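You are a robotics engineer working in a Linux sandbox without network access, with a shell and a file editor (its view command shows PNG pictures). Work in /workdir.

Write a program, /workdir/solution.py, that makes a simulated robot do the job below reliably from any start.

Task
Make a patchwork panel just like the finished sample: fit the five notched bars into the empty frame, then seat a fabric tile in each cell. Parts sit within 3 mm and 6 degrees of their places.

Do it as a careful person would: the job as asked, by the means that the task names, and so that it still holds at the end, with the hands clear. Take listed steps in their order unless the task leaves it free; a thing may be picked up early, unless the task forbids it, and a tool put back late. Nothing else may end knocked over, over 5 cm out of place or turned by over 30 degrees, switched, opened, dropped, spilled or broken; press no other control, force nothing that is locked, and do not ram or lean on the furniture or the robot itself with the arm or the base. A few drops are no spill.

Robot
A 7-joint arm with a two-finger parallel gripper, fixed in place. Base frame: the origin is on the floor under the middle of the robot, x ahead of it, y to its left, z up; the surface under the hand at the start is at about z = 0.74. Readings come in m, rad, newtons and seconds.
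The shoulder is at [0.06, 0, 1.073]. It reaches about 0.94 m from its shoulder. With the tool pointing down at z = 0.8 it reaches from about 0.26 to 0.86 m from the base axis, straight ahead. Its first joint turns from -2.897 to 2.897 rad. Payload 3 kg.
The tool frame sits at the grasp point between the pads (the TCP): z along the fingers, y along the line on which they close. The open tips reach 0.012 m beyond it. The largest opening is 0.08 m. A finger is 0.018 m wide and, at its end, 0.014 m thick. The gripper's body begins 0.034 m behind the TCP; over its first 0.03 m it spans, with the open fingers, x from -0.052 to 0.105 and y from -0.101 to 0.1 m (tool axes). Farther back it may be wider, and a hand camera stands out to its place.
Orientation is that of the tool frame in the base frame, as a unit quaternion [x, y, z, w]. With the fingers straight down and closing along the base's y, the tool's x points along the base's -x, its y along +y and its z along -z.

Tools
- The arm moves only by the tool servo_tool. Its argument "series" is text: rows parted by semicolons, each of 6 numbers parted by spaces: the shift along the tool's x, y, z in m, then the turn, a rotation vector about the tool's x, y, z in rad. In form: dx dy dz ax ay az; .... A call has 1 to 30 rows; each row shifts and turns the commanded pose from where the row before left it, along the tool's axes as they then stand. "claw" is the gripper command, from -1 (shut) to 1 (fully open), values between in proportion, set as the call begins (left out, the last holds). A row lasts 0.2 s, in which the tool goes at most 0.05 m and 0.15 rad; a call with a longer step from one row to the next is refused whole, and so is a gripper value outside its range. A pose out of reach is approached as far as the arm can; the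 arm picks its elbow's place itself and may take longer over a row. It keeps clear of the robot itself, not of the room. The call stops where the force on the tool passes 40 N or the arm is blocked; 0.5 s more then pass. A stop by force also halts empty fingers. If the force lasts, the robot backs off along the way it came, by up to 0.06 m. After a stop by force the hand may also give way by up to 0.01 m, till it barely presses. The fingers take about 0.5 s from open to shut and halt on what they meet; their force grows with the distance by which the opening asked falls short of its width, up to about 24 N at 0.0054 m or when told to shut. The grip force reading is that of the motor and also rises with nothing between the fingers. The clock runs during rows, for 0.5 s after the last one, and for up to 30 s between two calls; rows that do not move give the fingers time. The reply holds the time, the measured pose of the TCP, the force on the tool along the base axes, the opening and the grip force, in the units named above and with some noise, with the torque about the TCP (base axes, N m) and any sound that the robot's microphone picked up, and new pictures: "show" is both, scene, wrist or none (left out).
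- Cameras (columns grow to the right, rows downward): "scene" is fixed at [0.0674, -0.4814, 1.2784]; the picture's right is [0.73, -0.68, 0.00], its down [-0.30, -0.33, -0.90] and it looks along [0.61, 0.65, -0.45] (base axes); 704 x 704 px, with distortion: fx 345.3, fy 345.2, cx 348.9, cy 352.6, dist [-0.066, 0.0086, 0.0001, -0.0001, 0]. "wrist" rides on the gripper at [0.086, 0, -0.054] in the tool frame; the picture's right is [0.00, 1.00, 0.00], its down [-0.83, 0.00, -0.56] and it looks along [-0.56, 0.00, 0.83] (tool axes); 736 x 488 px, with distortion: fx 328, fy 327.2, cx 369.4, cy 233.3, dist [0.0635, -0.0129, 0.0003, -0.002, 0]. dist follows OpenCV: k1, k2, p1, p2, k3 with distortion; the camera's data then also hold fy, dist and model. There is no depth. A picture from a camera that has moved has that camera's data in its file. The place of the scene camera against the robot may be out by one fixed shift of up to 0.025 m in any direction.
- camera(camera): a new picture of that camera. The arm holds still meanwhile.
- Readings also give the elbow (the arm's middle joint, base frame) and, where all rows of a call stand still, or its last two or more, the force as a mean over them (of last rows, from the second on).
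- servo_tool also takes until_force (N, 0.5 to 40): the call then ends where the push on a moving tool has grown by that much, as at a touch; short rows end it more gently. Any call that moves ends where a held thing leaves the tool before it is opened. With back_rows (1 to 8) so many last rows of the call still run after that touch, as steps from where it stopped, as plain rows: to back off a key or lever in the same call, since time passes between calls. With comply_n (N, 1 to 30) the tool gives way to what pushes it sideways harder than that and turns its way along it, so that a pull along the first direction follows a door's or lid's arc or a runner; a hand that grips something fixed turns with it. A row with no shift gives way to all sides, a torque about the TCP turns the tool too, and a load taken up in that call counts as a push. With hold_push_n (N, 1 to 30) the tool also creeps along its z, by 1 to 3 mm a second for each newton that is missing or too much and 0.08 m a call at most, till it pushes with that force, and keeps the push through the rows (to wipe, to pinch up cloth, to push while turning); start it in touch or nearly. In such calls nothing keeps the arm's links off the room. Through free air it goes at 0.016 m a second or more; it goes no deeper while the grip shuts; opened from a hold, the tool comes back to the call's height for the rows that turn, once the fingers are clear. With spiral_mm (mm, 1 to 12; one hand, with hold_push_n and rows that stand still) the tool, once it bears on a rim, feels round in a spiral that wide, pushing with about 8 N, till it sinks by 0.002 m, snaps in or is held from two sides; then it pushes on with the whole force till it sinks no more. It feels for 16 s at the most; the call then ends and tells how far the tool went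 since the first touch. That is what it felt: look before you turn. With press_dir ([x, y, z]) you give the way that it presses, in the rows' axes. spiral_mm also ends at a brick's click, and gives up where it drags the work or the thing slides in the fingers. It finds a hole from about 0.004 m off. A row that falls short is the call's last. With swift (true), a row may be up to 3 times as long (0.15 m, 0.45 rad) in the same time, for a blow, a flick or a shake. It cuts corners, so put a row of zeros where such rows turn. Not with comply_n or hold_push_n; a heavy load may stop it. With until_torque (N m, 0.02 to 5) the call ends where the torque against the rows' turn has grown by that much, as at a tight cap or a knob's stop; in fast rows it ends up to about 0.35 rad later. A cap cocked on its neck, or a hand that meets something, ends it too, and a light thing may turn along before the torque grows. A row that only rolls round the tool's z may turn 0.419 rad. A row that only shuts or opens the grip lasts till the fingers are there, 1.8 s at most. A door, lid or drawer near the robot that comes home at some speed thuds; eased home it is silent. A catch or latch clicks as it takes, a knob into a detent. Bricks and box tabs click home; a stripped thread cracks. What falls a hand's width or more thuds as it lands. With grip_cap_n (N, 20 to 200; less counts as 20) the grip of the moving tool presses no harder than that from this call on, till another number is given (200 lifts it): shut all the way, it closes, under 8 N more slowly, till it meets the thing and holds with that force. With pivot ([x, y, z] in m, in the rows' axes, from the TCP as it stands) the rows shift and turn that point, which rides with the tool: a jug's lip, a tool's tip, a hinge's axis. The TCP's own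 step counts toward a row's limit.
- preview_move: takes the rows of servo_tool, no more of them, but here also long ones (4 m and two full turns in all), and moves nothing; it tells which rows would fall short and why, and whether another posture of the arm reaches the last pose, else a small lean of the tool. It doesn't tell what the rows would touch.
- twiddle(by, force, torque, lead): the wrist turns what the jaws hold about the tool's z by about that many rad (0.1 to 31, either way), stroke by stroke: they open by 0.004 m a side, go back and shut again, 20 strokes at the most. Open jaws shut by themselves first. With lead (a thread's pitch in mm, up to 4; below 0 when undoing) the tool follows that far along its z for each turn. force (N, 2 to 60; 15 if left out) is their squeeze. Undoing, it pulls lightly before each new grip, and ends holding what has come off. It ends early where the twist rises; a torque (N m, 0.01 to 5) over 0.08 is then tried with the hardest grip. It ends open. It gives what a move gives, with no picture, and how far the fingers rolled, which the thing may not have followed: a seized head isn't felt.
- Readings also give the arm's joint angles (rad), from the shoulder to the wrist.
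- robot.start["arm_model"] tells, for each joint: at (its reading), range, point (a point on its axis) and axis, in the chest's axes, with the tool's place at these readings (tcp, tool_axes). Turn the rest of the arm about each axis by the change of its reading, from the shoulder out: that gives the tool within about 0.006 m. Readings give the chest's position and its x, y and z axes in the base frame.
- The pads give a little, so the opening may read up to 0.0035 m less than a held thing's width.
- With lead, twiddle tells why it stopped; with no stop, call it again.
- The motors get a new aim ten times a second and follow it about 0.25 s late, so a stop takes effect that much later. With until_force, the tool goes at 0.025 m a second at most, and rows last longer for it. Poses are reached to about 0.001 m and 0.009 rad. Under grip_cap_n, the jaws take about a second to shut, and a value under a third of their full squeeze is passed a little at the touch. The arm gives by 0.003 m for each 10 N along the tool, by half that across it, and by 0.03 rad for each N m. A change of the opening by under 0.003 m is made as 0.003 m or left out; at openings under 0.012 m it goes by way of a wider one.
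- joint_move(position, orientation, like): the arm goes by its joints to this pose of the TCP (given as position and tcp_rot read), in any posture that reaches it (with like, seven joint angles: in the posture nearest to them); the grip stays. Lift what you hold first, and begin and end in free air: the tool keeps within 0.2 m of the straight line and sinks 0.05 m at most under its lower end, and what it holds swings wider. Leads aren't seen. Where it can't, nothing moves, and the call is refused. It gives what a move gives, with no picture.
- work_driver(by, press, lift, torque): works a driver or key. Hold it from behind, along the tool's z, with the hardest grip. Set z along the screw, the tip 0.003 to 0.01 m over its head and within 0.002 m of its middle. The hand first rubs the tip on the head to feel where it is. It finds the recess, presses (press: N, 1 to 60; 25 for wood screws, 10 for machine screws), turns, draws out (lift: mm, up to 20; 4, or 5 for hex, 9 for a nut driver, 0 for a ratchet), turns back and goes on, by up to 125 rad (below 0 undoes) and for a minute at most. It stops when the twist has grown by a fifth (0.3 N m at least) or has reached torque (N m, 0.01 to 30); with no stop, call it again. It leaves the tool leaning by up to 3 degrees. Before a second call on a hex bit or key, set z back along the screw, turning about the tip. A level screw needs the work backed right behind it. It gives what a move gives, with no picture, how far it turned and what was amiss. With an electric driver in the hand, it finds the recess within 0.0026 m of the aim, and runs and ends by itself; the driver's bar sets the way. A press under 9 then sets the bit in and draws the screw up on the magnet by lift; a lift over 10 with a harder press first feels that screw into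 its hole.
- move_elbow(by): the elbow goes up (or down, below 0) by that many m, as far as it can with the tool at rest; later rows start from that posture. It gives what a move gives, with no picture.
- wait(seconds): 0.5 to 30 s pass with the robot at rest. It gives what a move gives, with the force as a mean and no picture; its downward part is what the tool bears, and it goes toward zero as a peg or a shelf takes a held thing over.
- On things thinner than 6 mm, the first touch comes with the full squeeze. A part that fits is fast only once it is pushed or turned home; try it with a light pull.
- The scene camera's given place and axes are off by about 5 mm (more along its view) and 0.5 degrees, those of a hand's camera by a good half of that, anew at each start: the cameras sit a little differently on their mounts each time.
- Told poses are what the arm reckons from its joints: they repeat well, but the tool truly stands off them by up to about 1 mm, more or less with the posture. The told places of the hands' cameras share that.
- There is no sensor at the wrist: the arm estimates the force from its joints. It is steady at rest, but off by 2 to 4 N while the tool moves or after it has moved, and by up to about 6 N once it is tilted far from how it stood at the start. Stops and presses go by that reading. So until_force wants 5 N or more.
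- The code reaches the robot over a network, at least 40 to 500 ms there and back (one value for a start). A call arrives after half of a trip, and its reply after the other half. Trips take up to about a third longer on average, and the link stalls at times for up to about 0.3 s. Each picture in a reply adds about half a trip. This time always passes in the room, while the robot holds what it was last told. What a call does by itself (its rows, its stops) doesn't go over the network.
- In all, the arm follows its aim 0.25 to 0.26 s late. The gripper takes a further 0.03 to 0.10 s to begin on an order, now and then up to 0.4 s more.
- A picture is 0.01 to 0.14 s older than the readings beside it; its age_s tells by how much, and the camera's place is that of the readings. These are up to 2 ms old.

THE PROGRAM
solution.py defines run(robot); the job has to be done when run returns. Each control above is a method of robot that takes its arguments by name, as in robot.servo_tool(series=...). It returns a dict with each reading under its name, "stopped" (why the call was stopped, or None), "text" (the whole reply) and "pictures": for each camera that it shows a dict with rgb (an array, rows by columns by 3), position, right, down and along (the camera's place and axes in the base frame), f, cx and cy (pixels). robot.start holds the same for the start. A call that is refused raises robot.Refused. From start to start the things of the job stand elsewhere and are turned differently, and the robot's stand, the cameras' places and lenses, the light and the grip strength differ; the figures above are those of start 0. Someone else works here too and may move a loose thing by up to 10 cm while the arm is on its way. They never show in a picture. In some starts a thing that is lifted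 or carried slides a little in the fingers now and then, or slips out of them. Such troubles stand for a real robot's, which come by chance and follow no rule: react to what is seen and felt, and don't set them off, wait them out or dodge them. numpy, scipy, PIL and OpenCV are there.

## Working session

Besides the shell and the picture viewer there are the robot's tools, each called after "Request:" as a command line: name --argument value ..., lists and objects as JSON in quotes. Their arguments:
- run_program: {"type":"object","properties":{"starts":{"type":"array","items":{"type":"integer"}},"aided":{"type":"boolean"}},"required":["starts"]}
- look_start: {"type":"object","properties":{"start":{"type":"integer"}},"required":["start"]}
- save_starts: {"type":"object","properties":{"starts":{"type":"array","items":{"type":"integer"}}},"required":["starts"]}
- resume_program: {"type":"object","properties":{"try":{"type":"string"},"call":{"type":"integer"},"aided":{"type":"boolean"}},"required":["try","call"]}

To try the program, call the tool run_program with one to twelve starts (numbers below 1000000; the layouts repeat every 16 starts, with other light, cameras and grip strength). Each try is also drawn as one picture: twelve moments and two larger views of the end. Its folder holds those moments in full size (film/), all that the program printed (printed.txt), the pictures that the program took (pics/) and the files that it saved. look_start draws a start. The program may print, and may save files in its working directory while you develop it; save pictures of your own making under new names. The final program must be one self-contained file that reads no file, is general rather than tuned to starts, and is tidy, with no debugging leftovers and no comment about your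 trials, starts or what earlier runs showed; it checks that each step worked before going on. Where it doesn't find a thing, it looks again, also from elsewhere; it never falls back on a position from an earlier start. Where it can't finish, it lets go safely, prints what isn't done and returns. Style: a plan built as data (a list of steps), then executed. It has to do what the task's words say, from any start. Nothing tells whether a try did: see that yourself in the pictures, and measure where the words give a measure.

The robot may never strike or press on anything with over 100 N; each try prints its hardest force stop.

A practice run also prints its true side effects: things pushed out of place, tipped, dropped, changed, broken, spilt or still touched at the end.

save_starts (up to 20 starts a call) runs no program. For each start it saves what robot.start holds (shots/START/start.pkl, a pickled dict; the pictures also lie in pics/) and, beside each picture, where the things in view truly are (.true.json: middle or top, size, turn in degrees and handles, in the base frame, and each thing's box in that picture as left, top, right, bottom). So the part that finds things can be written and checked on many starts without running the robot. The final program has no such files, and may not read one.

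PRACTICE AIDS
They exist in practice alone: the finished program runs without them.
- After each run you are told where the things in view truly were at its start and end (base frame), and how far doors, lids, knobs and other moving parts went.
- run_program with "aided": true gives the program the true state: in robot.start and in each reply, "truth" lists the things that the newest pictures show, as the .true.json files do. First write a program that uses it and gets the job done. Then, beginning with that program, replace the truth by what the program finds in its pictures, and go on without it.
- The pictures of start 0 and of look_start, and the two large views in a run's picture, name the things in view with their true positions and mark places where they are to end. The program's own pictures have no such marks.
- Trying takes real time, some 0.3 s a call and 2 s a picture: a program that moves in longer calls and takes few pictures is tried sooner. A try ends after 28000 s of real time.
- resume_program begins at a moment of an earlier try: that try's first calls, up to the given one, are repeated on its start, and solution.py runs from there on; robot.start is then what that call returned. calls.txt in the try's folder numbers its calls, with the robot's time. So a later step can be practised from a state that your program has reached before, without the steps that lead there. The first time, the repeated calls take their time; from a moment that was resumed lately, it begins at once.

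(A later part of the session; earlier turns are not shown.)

View /tmp/o0.png

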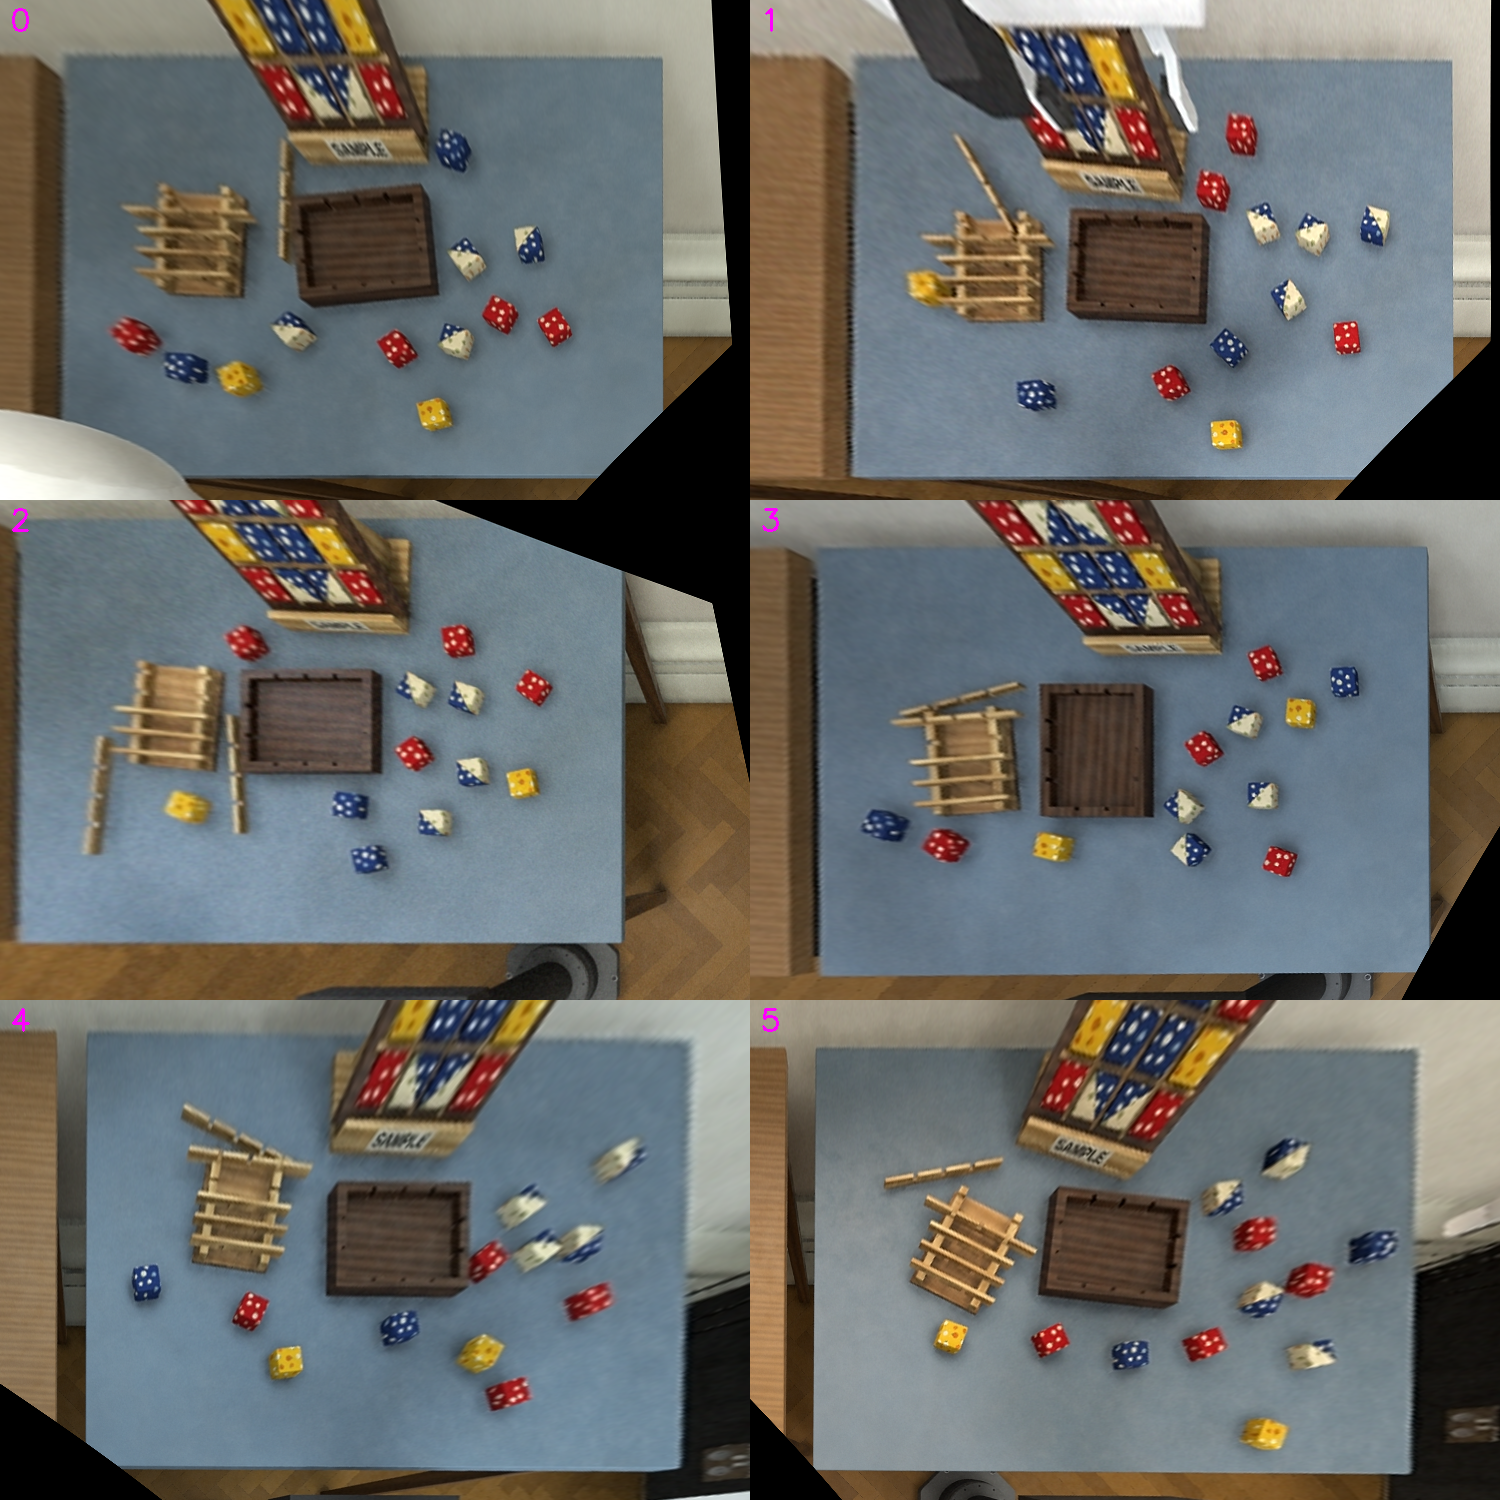

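View /tmp/o1.png

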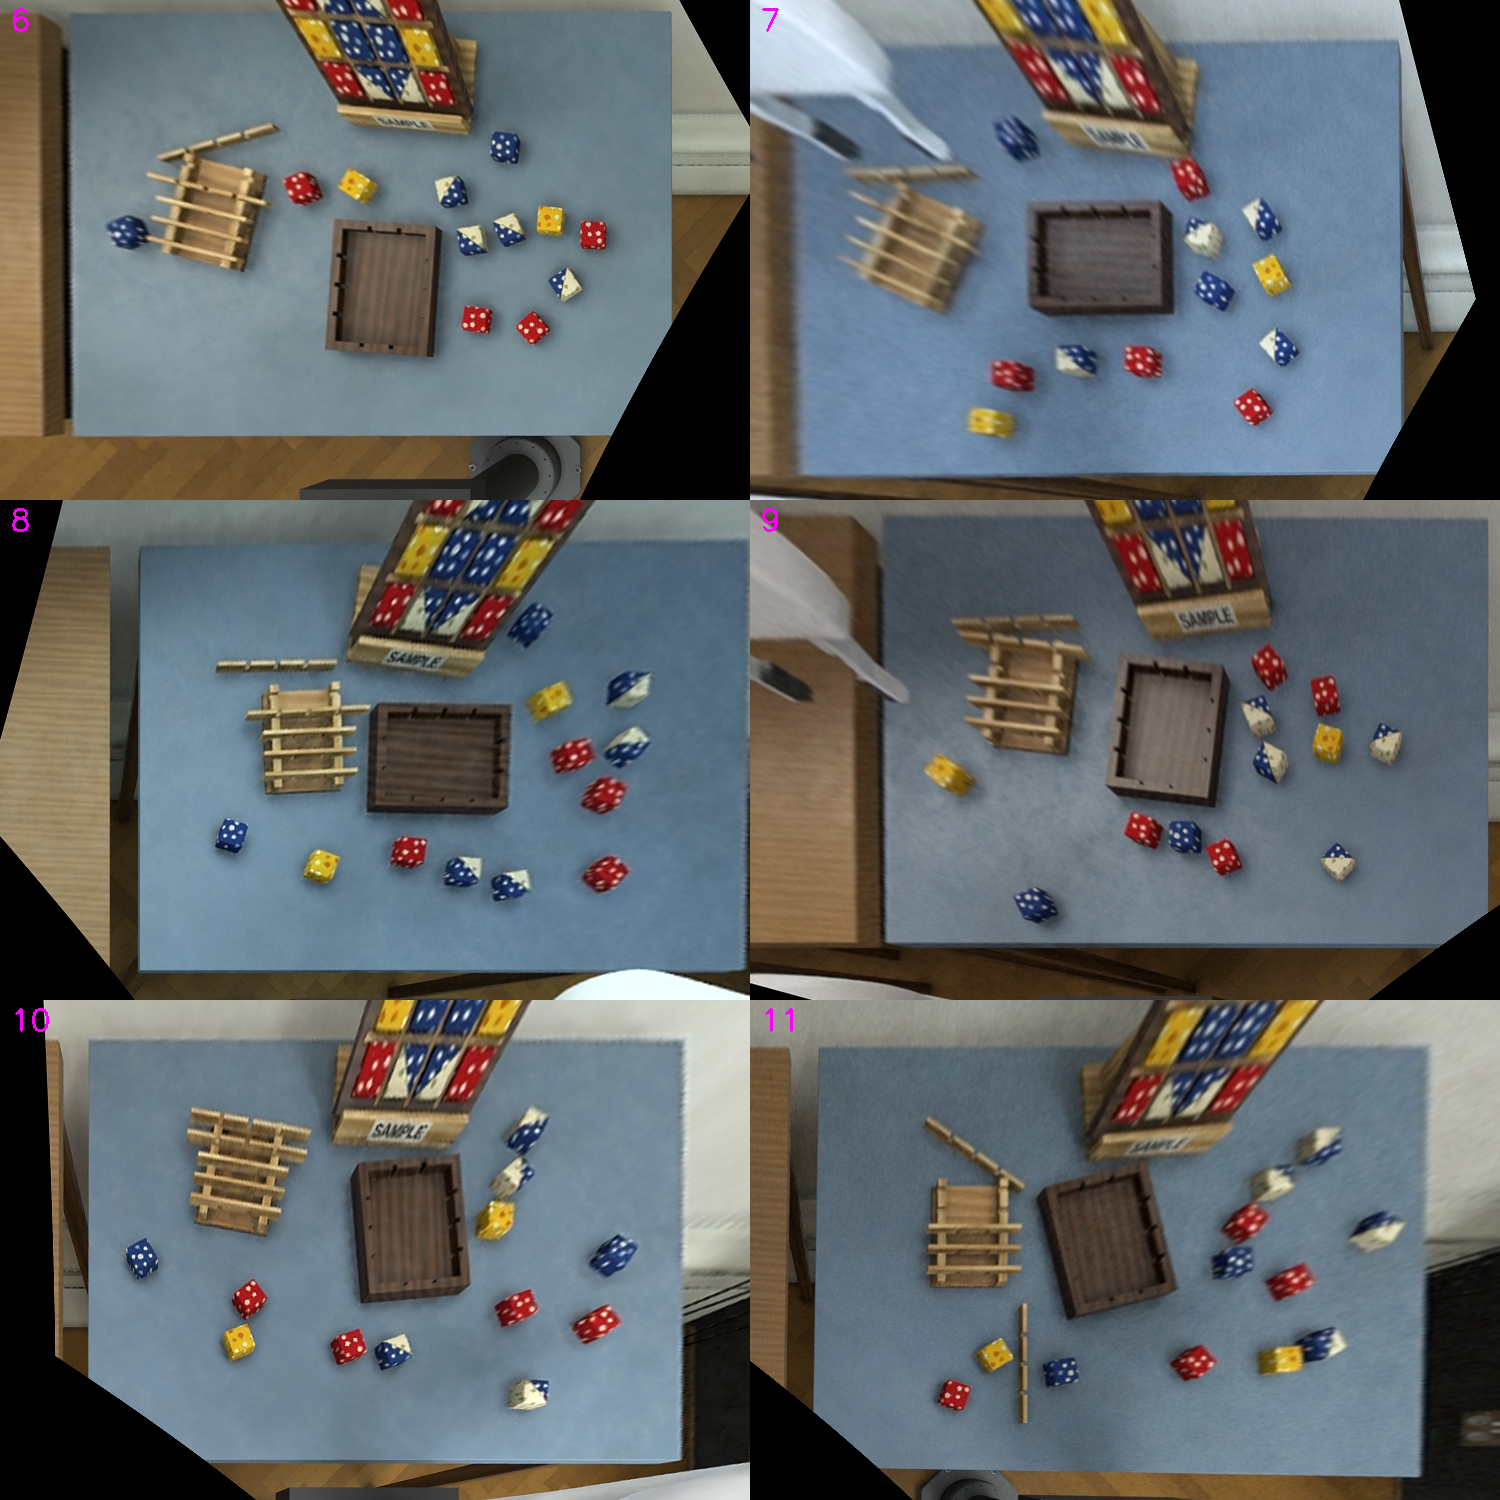

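View /tmp/o2.png

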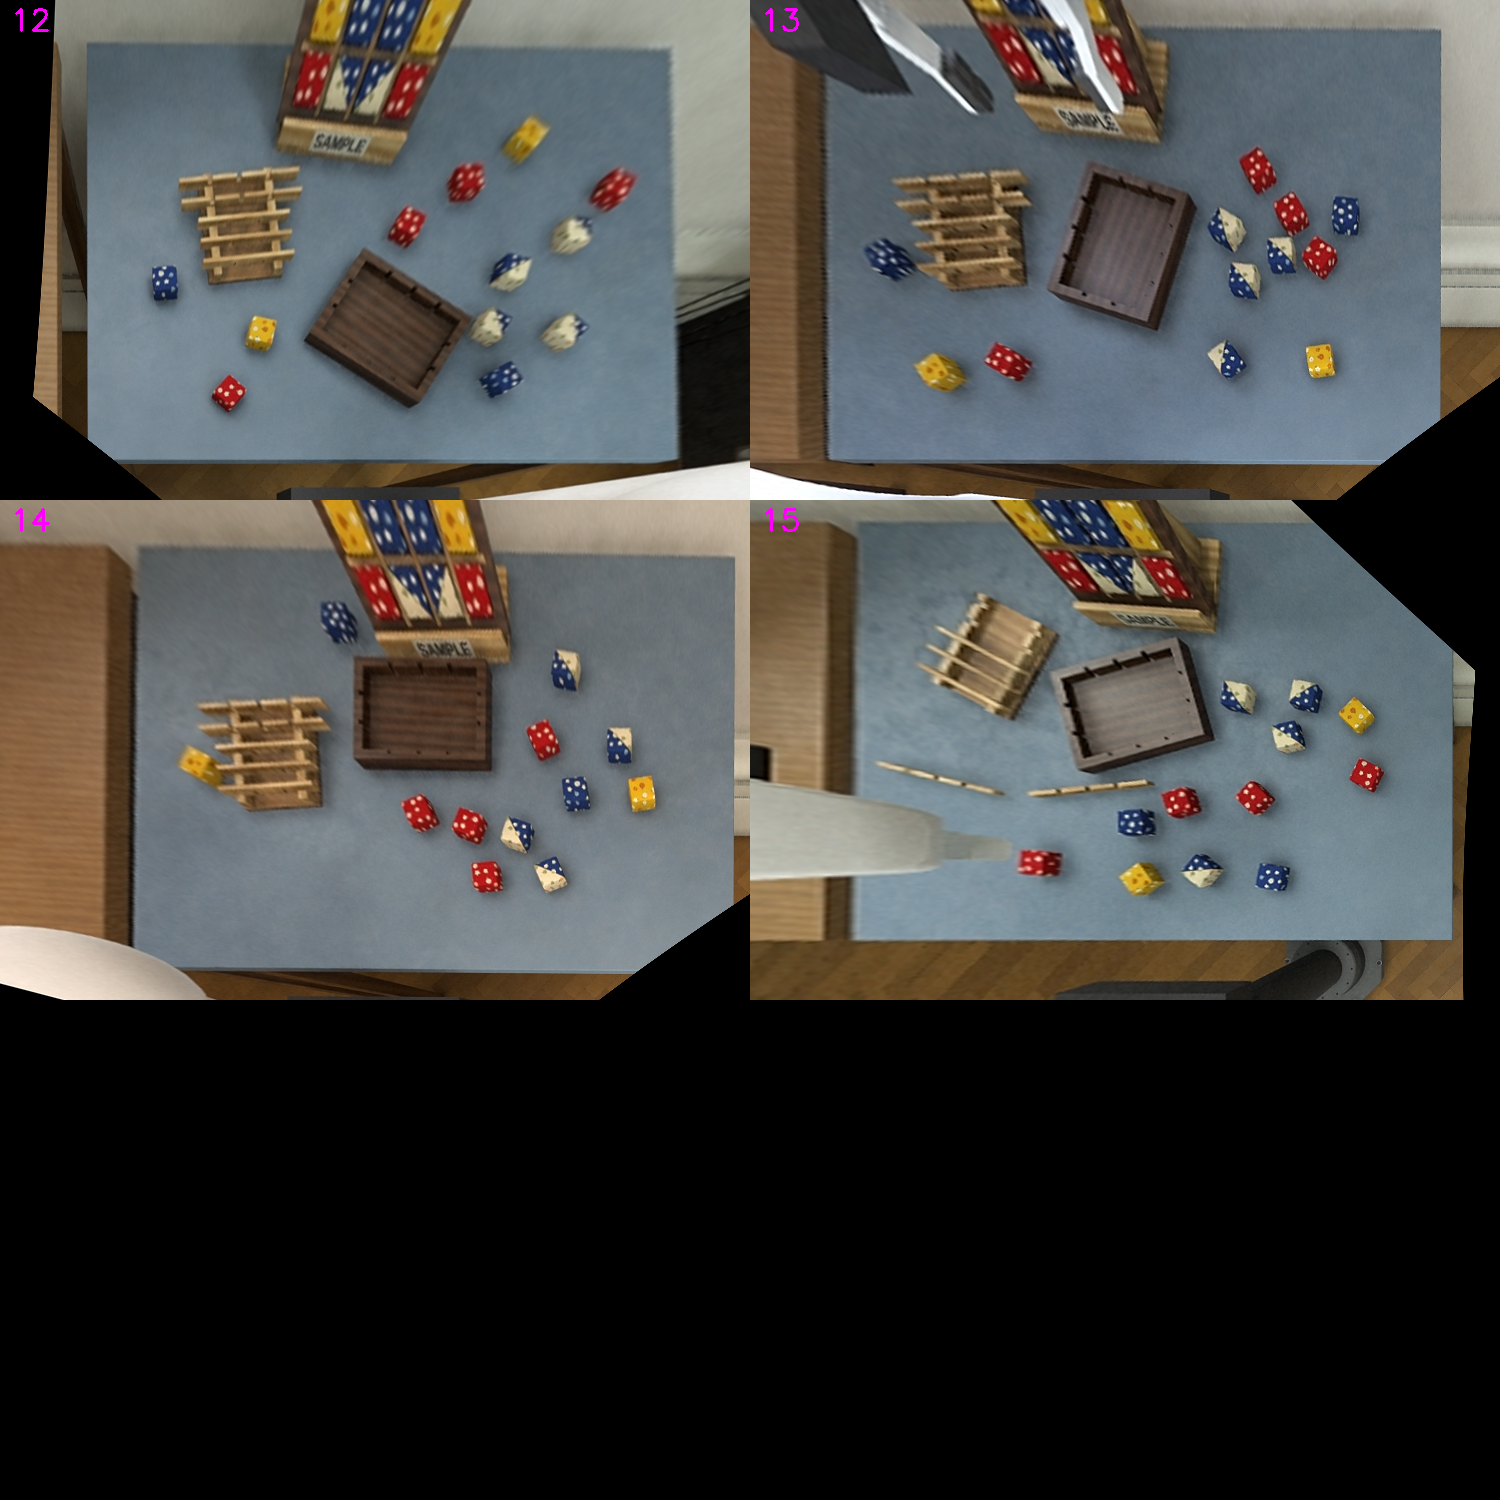

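```bash
mkdir -p /workdir/dev && cd /workdir && cat > dev/base0.py <<'E'
import numpy as np, pickle
from scipy.spatial.transform import Rotation as Rot
def down(yaw, lean=0.0):
    return Rot.from_euler('z', yaw).as_matrix() @ np.diag([-1.,1,-1]) @ Rot.from_euler('y', lean).as_matrix()
class Arm:
    def __init__(s, robot):
        s.r=robot; s.last=robot.start; s.log=[]
    @property
    def p(s): return np.array(s.last['position'])
    @property
    def R(s): return Rot.from_quat(s.last['tcp_rot']).as_matrix()
    def rows(s,p,R,step=0.045,turn=0.14):
        p=np.array(p,float); p0,R0=s.p,s.R
        rv=Rot.from_matrix(R0.T@R).as_rotvec()
        n=int(max(1,np.ceil(np.linalg.norm(p-p0)/step),np.ceil(np.linalg.norm(rv)/turn)))
        out=[]
        for i in range(n):
            Ri=R0@Rot.from_rotvec(rv*i/n).as_matrix()
            out.append(list(Ri.T@(p-p0)/n)+list(rv/n))
        return out
    def call(s,rows,**k):
        s.last=s.r.servo_tool(series='; '.join(' '.join('%.6f'%v for v in r) for r in rows),**k)
        s.log.append(s.last)
        return s.last
    def go(s,p,R,step=0.045,**k):
        return s.call(s.rows(p,R,step)+[[0]*6],**k)
    def save(s):
        pickle.dump([s.r.start]+s.log,open('log.pkl','wb'))
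E
cat dev/base0.py > solution.py; cat >> solution.py <<'E'
def run(robot):
    a=Arm(robot)
    def v(p,yaw,lean=0,show='wrist'):
        r=a.go(p,down(np.radians(yaw),np.radians(lean)),show=show)
        print(p,yaw,lean,'->',r['position'],r['tcp_rot'],r['stopped'],r['joint angles'],r['clock'])
        return r
    r=v([0.6,0.38,0.86],0); print(r['text']); print(r.keys())
    v([0.66,0.38,0.81],0)
    v([0.66,0.38,0.81],60)
    v([0.66,0.38,0.81],90)
    v([0.67,0.05,0.88],0)
    v([0.67,0.05,0.81],6)
    v([0.67,0.05,0.81],-84)
    v([0.67,0.05,0.9],0,-30)
    v([0.75,0.05,0.92],0,-30)
    v([0.5,0.194,0.88],0)
    v([0.502,0.194,0.80],40)
    v([0.408,0.3,0.80],22)
    v([0.43,0.406,0.80],0)
    v([0.5,0.0,1.05],0,30)
    a.save()
E
```

```text
(no output)
```

Request:
run_program --starts '[0]' --aided true

```text
start 0: the program ran to its end; ended at 34 s after 14 calls; force stops 0; side effects: none; picture: runs/002_start0/film.png
truly, at the start (base frame, m): empty panel frame middle [0.671, 0.052, 0.752], turned -84.0 degrees; long lattice bar middle [0.767, 0.216, 0.747], turned -1.0 degrees; long lattice bar middle [0.724, 0.381, 0.762], turned -92.0 degrees; short lattice bar middle [0.684, 0.383, 0.762], turned -92.0 degrees; short lattice bar middle [0.644, 0.384, 0.762], turned -92.0 degrees; short lattice bar middle [0.604, 0.386, 0.762], turned -92.0 degrees; red fabric tile middle [0.512, -0.323, 0.752], turned -147.0 degrees; two-colour fabric tile middle [0.483, -0.127, 0.752], turned 163.0 degrees; two-colour fabric tile middle [0.648, -0.149, 0.752], turned 127.0 degrees; red fabric tile middle [0.537, -0.215, 0.752], turned -29.0 degrees; yellow fabric tile middle [0.408, 0.3, 0.752], turned 22.0 degrees; blue fabric tile middle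 [0.865, -0.121, 0.752], turned -108.0 degrees; blue fabric tile middle [0.43, 0.406, 0.752], turned -1.0 degrees; yellow fabric tile middle [0.338, -0.085, 0.752], turned -165.0 degrees; red fabric tile middle [0.468, -0.011, 0.752], turned -57.0 degrees; two-colour fabric tile middle [0.502, 0.194, 0.752], turned 130.0 degrees
truly, at the end (base frame, m): empty panel frame middle [0.671, 0.052, 0.752], turned -84.0 degrees; long lattice bar middle [0.767, 0.216, 0.747], turned -1.0 degrees; long lattice bar middle [0.724, 0.381, 0.762], turned -92.0 degrees; short lattice bar middle [0.684, 0.383, 0.762], turned -92.0 degrees; short lattice bar middle [0.644, 0.384, 0.762], turned -92.0 degrees; short lattice bar middle [0.604, 0.386, 0.762], turned -92.0 degrees; red fabric tile middle [0.512, -0.323, 0.752], turned -147.0 degrees; two-colour fabric tile middle [0.483, -0.127, 0.752], turned 163.0 degrees; two-colour fabric tile middle [0.648, -0.149, 0.752], turned 127.0 degrees; red fabric tile middle [0.537, -0.215, 0.752], turned -29.0 degrees; yellow fabric tile middle [0.408, 0.3, 0.752], turned 22.0 degrees; blue fabric tile middle [0.865, -0.121, 0.752], turned -108.0 degrees; blue fabric tile middle [0.43, 0.406, 0.752], turned -1.0 degrees; yellow fabric tile middle [0.338, -0.085, 0.752], turned -165.0 degrees; red fabric tile middle [0.468, -0.011, 0.752], turned -57.0 degrees; two-colour fabric tile middle [0.502, 0.194, 0.752], turned 130.0 degrees
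.771, 0.565] 2.5
clock: 2.5
position: [0.6006, 0.38, 0.8595]
tcp_rot: [0.0, 1.0, -0.001, -0.001]
force: [1.0, -0.8, 0.2]
torque: [0.07, 0.07, -0.1]
gripper_width: 0.08
gripper_force: 0.1
joint angles: [0.696, 0.607, -0.093, 1.77, 0.075, 0.771, 0.565]
elbow: [0.255, 0.153, 1.286]
joints allow a turn about the tool's z of: [1.92, -4.712]
chest position: [0.0, 0.0, 1.0729]
chest axes: [[1.0, -0.0001, 0.0], [0.0001, 1.0, 0.0], [0.0, 0.0, 1.0]]
dict_keys(['stopped', 'text', 'clock', 'position', 'tcp_rot', 'force', 'torque', 'gripper_width', 'gripper_force', 'joint angles', 'elbow', "joints allow a turn about the tool's z of", 'chest position', 'chest axes', 'truth', 'pictures'])
[0.66, 0.38, 0.81] 0 0 -> [0.66, 0.3798, 0.8106] [0.0, 1.0, 0.0, 0.0] None [0.634, 0.831, -0.086, 1.511, 0.087, 0.801, 0.517] 4.0
[0.66, 0.38, 0.81] 60 0 -> [0.6595, 0.3801, 0.8093] [-0.5, 0.866, -0.002, 0.001] None [0.489, 0.834, 0.094, 1.51, -0.101, 0.801, -0.426] 6.8
[0.66, 0.38, 0.81] 90 0 -> [0.6603, 0.38, 0.8101] [0.708, -0.706, -0.001, 0.001] None [0.403, 0.845, 0.197, 1.501, -0.201, 0.817, -0.899] 8.7
[0.67, 0.05, 0.88] 0 0 -> [0.6696, 0.0496, 0.8788] [0.002, 1.0, 0.002, -0.001] None [0.209, 0.449, -0.134, 1.984, 0.094, 0.716, 0.021] 12.2
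[0.67, 0.05, 0.81] 6 0 -> [0.6699, 0.0494, 0.8095] [-0.054, 0.999, -0.002, 0.0] None [0.204, 0.588, -0.122, 1.972, 0.117, 0.588, -0.103] 13.7
[0.67, 0.05, 0.81] -84 0 -> [0.6697, 0.0505, 0.8098] [0.67, 0.742, 0.001, 0.001] None [0.487, 0.634, -0.407, 1.962, 0.412, 0.623, 1.281] 17.2
[0.67, 0.05, 0.9] 0 -30 -> [0.6701, 0.0494, 0.8998] [-0.001, 0.965, 0.0, 0.261] None [0.222, 0.356, -0.15, 2.323, -0.087, -0.059, 0.182] 20.7
[0.75, 0.05, 0.92] 0 -30 -> [0.7493, 0.0497, 0.9197] [0.001, 0.967, 0.003, 0.256] None [0.124, 0.476, -0.058, 2.03, -0.061, 0.119, 0.14] 22.2
[0.5, 0.194, 0.88] 0 0 -> [0.5003, 0.1944, 0.88] [0.0, 1.0, -0.001, 0.003] None [0.408, 0.14, 0.009, 2.466, -0.01, 0.532, 0.426] 24.8
[0.502, 0.194, 0.8] 40 0 -> [0.5014, 0.1938, 0.7996] [-0.343, 0.939, 0.0, 0.0] None [0.302, 0.358, 0.096, 2.442, -0.099, 0.344, -0.215] 26.9
[0.408, 0.3, 0.8] 22 0 -> [0.4087, 0.3007, 0.8007] [-0.188, 0.982, 0.001, -0.001] None [0.623, 0.316, 0.075, 2.513, -0.07, 0.314, 0.384] 28.8
[0.43, 0.406, 0.8] 0 0 -> [0.43, 0.4063, 0.7996] [0.0, 1.0, -0.001, -0.003] None [0.845, 0.48, -0.012, 2.204, 0.021, 0.463, 0.815] 30.5
[0.5, 0.0, 1.05] 0 30 -> [0.4996, -0.0008, 1.0504] [-0.002, 0.966, 0.002, -0.257] None [0.262, 0.024, -0.267, 2.051, 0.007, 1.587, -0.01] 33.8
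```

```bash
cd /workdir; ls runs/002_start0 runs/002_start0/*/; cat runs/002_start0/calls.txt | cut -c1-200 | head -5; cat > dev/mont.py <<'E'
import sys,cv2,numpy as np
out=sys.argv[1]; cols=int(sys.argv[2]); sc=float(sys.argv[3]); fs=sys.argv[4:]
ims=[cv2.resize(cv2.imread(f),None,fx=sc,fy=sc,interpolation=cv2.INTER_CUBIC if sc>=1 else cv2.INTER_AREA) for f in fs]
h=max(i.shape[0] for i in ims);w=max(i.shape[1] for i in ims)
rows=(len(ims)+cols-1)//cols
m=np.zeros((rows*h,cols*w,3),'u1')
for k,i in enumerate(ims):
    cv2.putText(i,fs[k].split('/')[-1][:12],(5,18),0,0.55,(255,0,255),1)
    m[k//cols*h:k//cols*h+i.shape[0],k%cols*w:k%cols*w+i.shape[1]]=i
cv2.imwrite(out,m)
E
ls runs/002_start0/pics/*.png | head -30
```

```text
runs/002_start0:
calls.txt
film
film.png
log.pkl
pics
printed.txt
solution.py

runs/002_start0/film/:
00_0s.png
01_7s.png
02_7s.png
03_12s.png
04_12s.png
05_21s.png
06_21s.png
07_27s.png
08_27s.png
09_34s.png
10_34s.png
11_34s.png

runs/002_start0/pics/:
000_scene.json
000_scene.png
000_wrist.json
000_wrist.png
001_wrist.json
001_wrist.png
002_wrist.json
002_wrist.png
003_wrist.json
003_wrist.png
005_wrist.json
005_wrist.png
006_wrist.json
006_wrist.png
008_wrist.json
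008_wrist.png
009_wrist.json
009_wrist.png
010_wrist.json
010_wrist.png
012_wrist.json
012_wrist.png
013_wrist.json
013_wrist.png
014_wrist.json
014_wrist.png
016_wrist.json
016_wrist.png
017_wrist.json
017_wrist.png
018_wrist.json
018_wrist.png
1 2.5 s servo_tool
2 4.0 s servo_tool
3 6.8 s servo_tool
4 8.7 s servo_tool
5 12.2 s servo_tool
runs/002_start0/pics/000_scene.png
runs/002_start0/pics/000_wrist.png
runs/002_start0/pics/001_wrist.png
runs/002_start0/pics/002_wrist.png
runs/002_start0/pics/003_wrist.png
runs/002_start0/pics/005_wrist.png
runs/002_start0/pics/006_wrist.png
runs/002_start0/pics/008_wrist.png
runs/002_start0/pics/009_wrist.png
runs/002_start0/pics/010_wrist.png
runs/002_start0/pics/012_wrist.png
runs/002_start0/pics/013_wrist.png
runs/002_start0/pics/014_wrist.png
runs/002_start0/pics/016_wrist.png
runs/002_start0/pics/017_wrist.png
runs/002_start0/pics/018_wrist.png
```

```bash
cd /workdir/runs/002_start0/pics; python3 /workdir/dev/mont.py /tmp/a.png 2 1 001_wrist.png 002_wrist.png 003_wrist.png 005_wrist.png 006_wrist.png 008_wrist.png; python3 /workdir/dev/mont.py /tmp/b.png 2 1 009_wrist.png 010_wrist.png 012_wrist.png 013_wrist.png 014_wrist.png 016_wrist.png 017_wrist.png 018_wrist.png
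```

```text
(no output)
```

View /tmp/a.png

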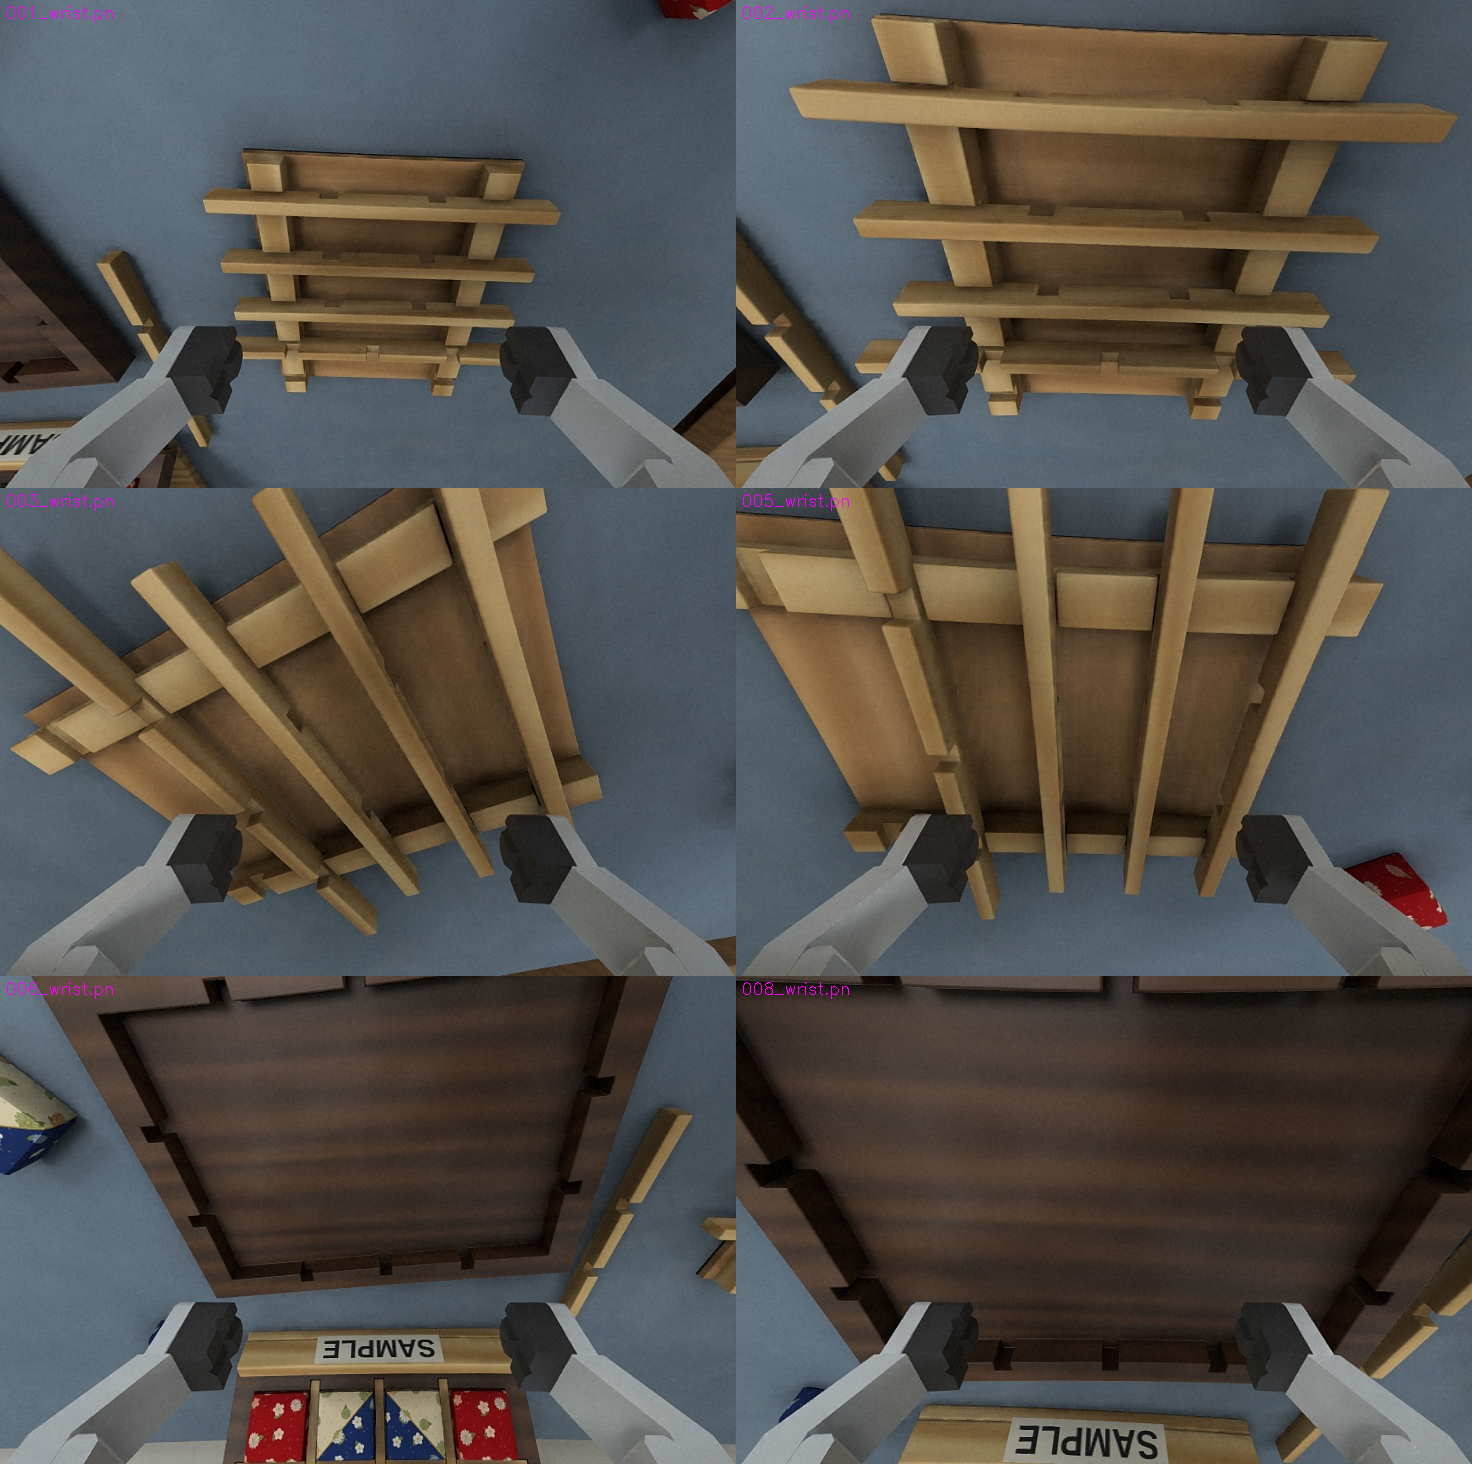

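View /tmp/b.png

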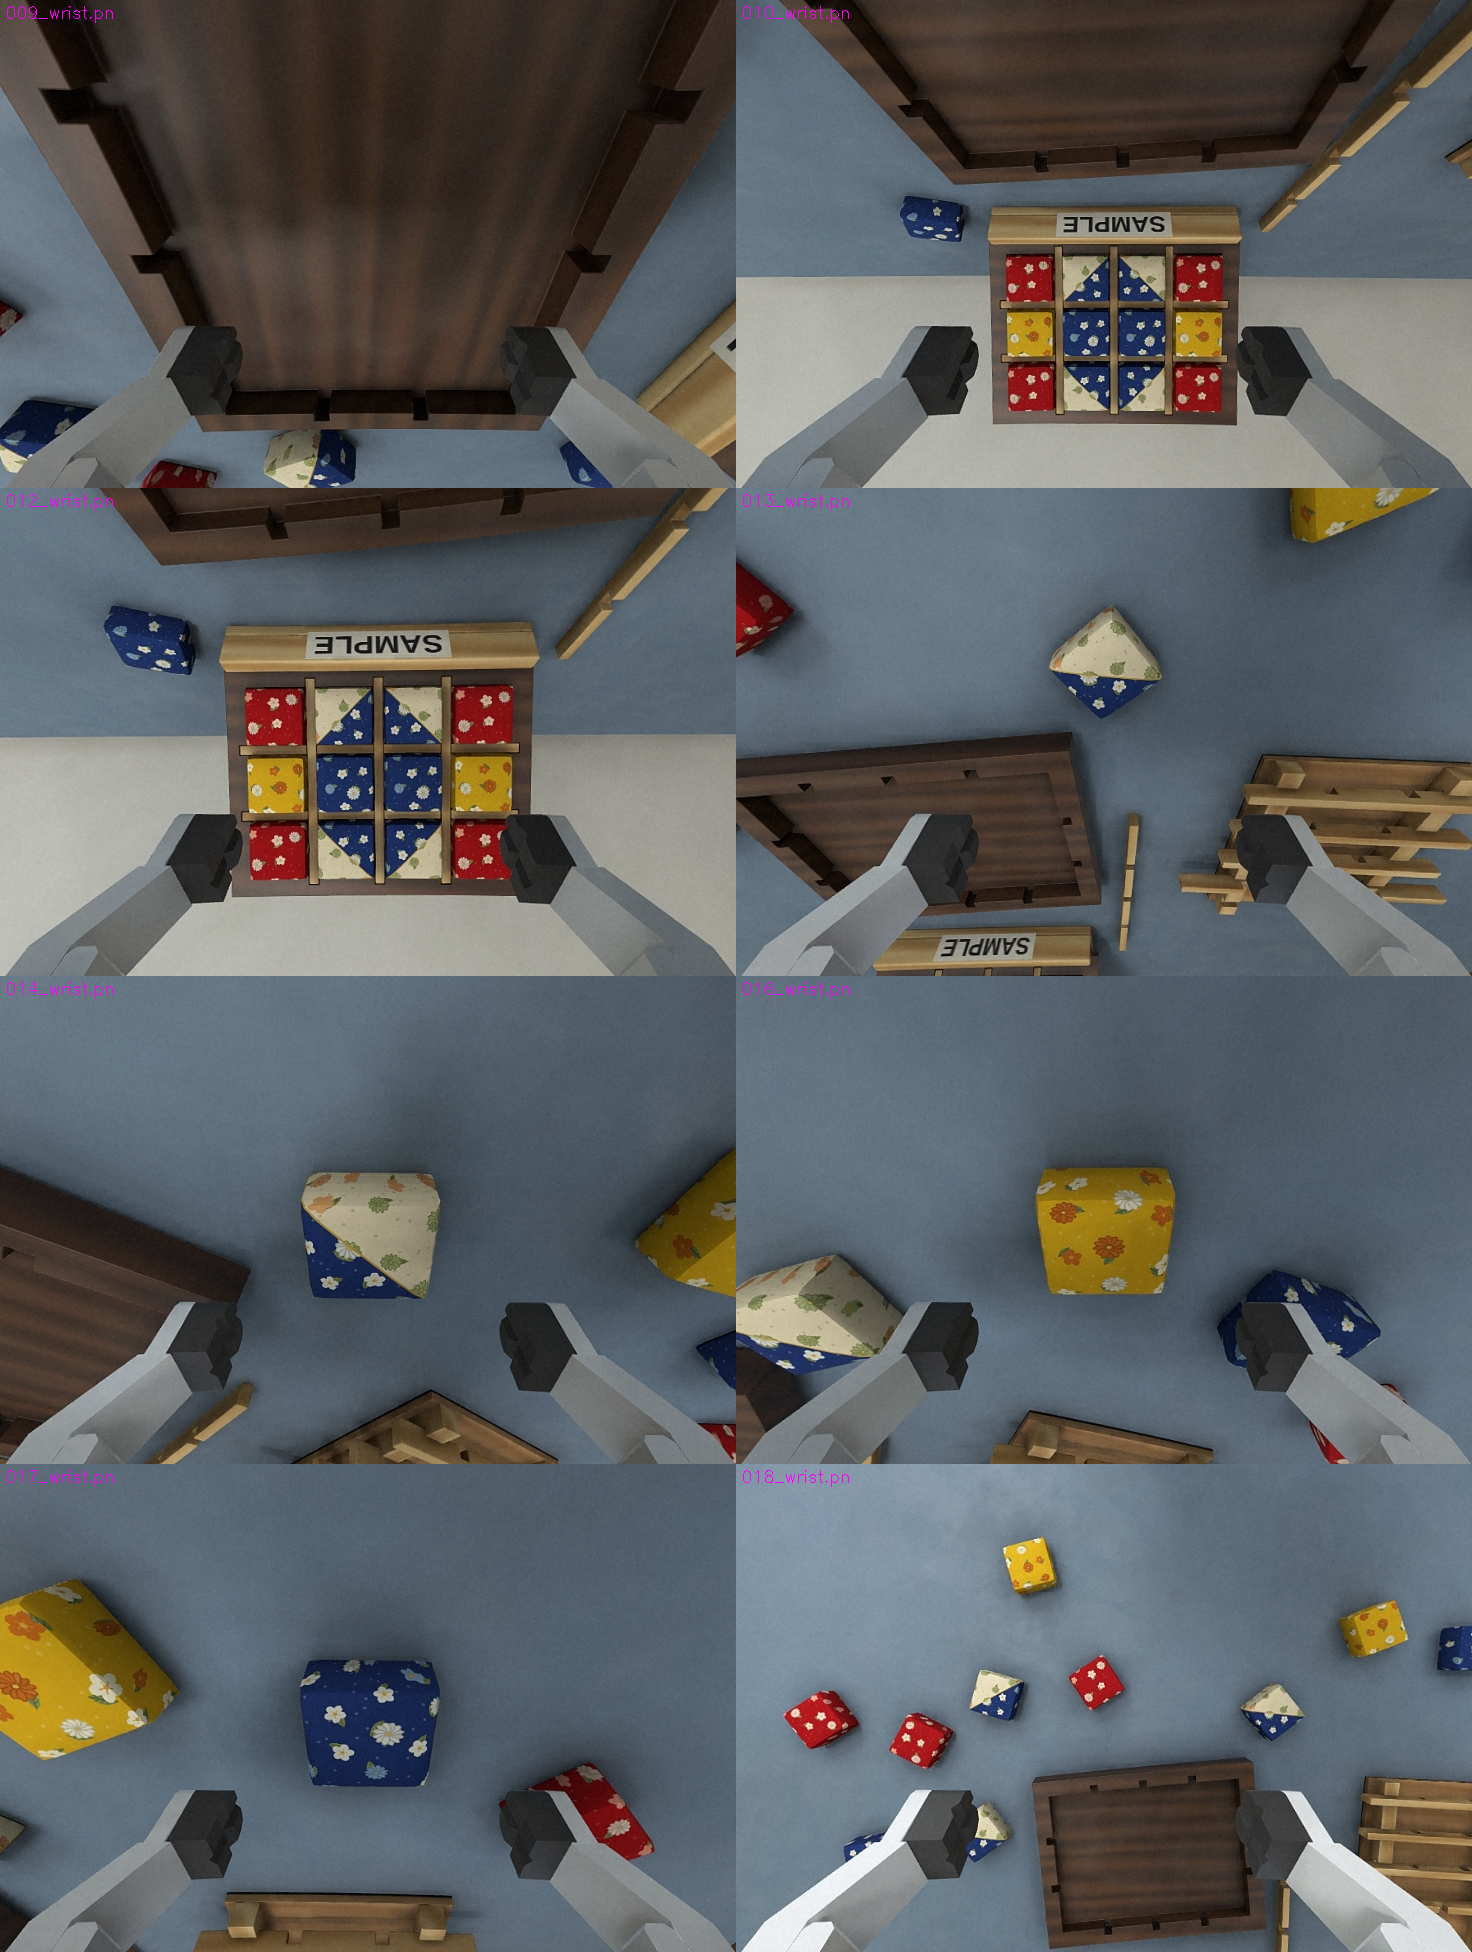

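```bash
cd /workdir/runs/002_start0/pics; cat > /workdir/dev/zoom.py <<'E'
import sys,cv2,numpy as np
# out cols  then file,x,y,w,h,scale[,gamma]
out=sys.argv[1]; cols=int(sys.argv[2]); ims=[]
for a in sys.argv[3:]:
    t=a.split(','); x,y,w,h=map(int,t[1:5]); sc=float(t[5]); g=float(t[6]) if len(t)>6 else 1
    i=cv2.imread(t[0])[y:y+h,x:x+w]
    i=cv2.resize(i,None,fx=sc,fy=sc,interpolation=cv2.INTER_CUBIC)
    ims.append((255*(i/255.)**g).astype('u1'))
h=max(i.shape[0] for i in ims);w=max(i.shape[1] for i in ims)
rows=(len(ims)+cols-1)//cols
m=np.zeros((rows*h,cols*w,3),'u1')
for k,i in enumerate(ims):
    m[k//cols*h:k//cols*h+i.shape[0],k%cols*w:k%cols*w+i.shape[1]]=i
cv2.imwrite(out,m)
E
python3 /workdir/dev/zoom.py /tmp/a.png 3 009_wrist.png,20,50,120,100,4,0.5 009_wrist.png,290,360,150,100,3.2,0.5 008_wrist.png,130,0,160,60,3,0.5 014_wrist.png,290,180,160,160,3,0.8 013_wrist.png,300,105,140,140,3.4,0.8 017_wrist.png,0,105,190,190,2.5,0.8 012_wrist.png,225,175,160,130,3,0.7 002_wrist.png,260,190,120,120,4,0.8 005_wrist.png,120,50,120,120,4,0.8
```

```text
(no output)
```

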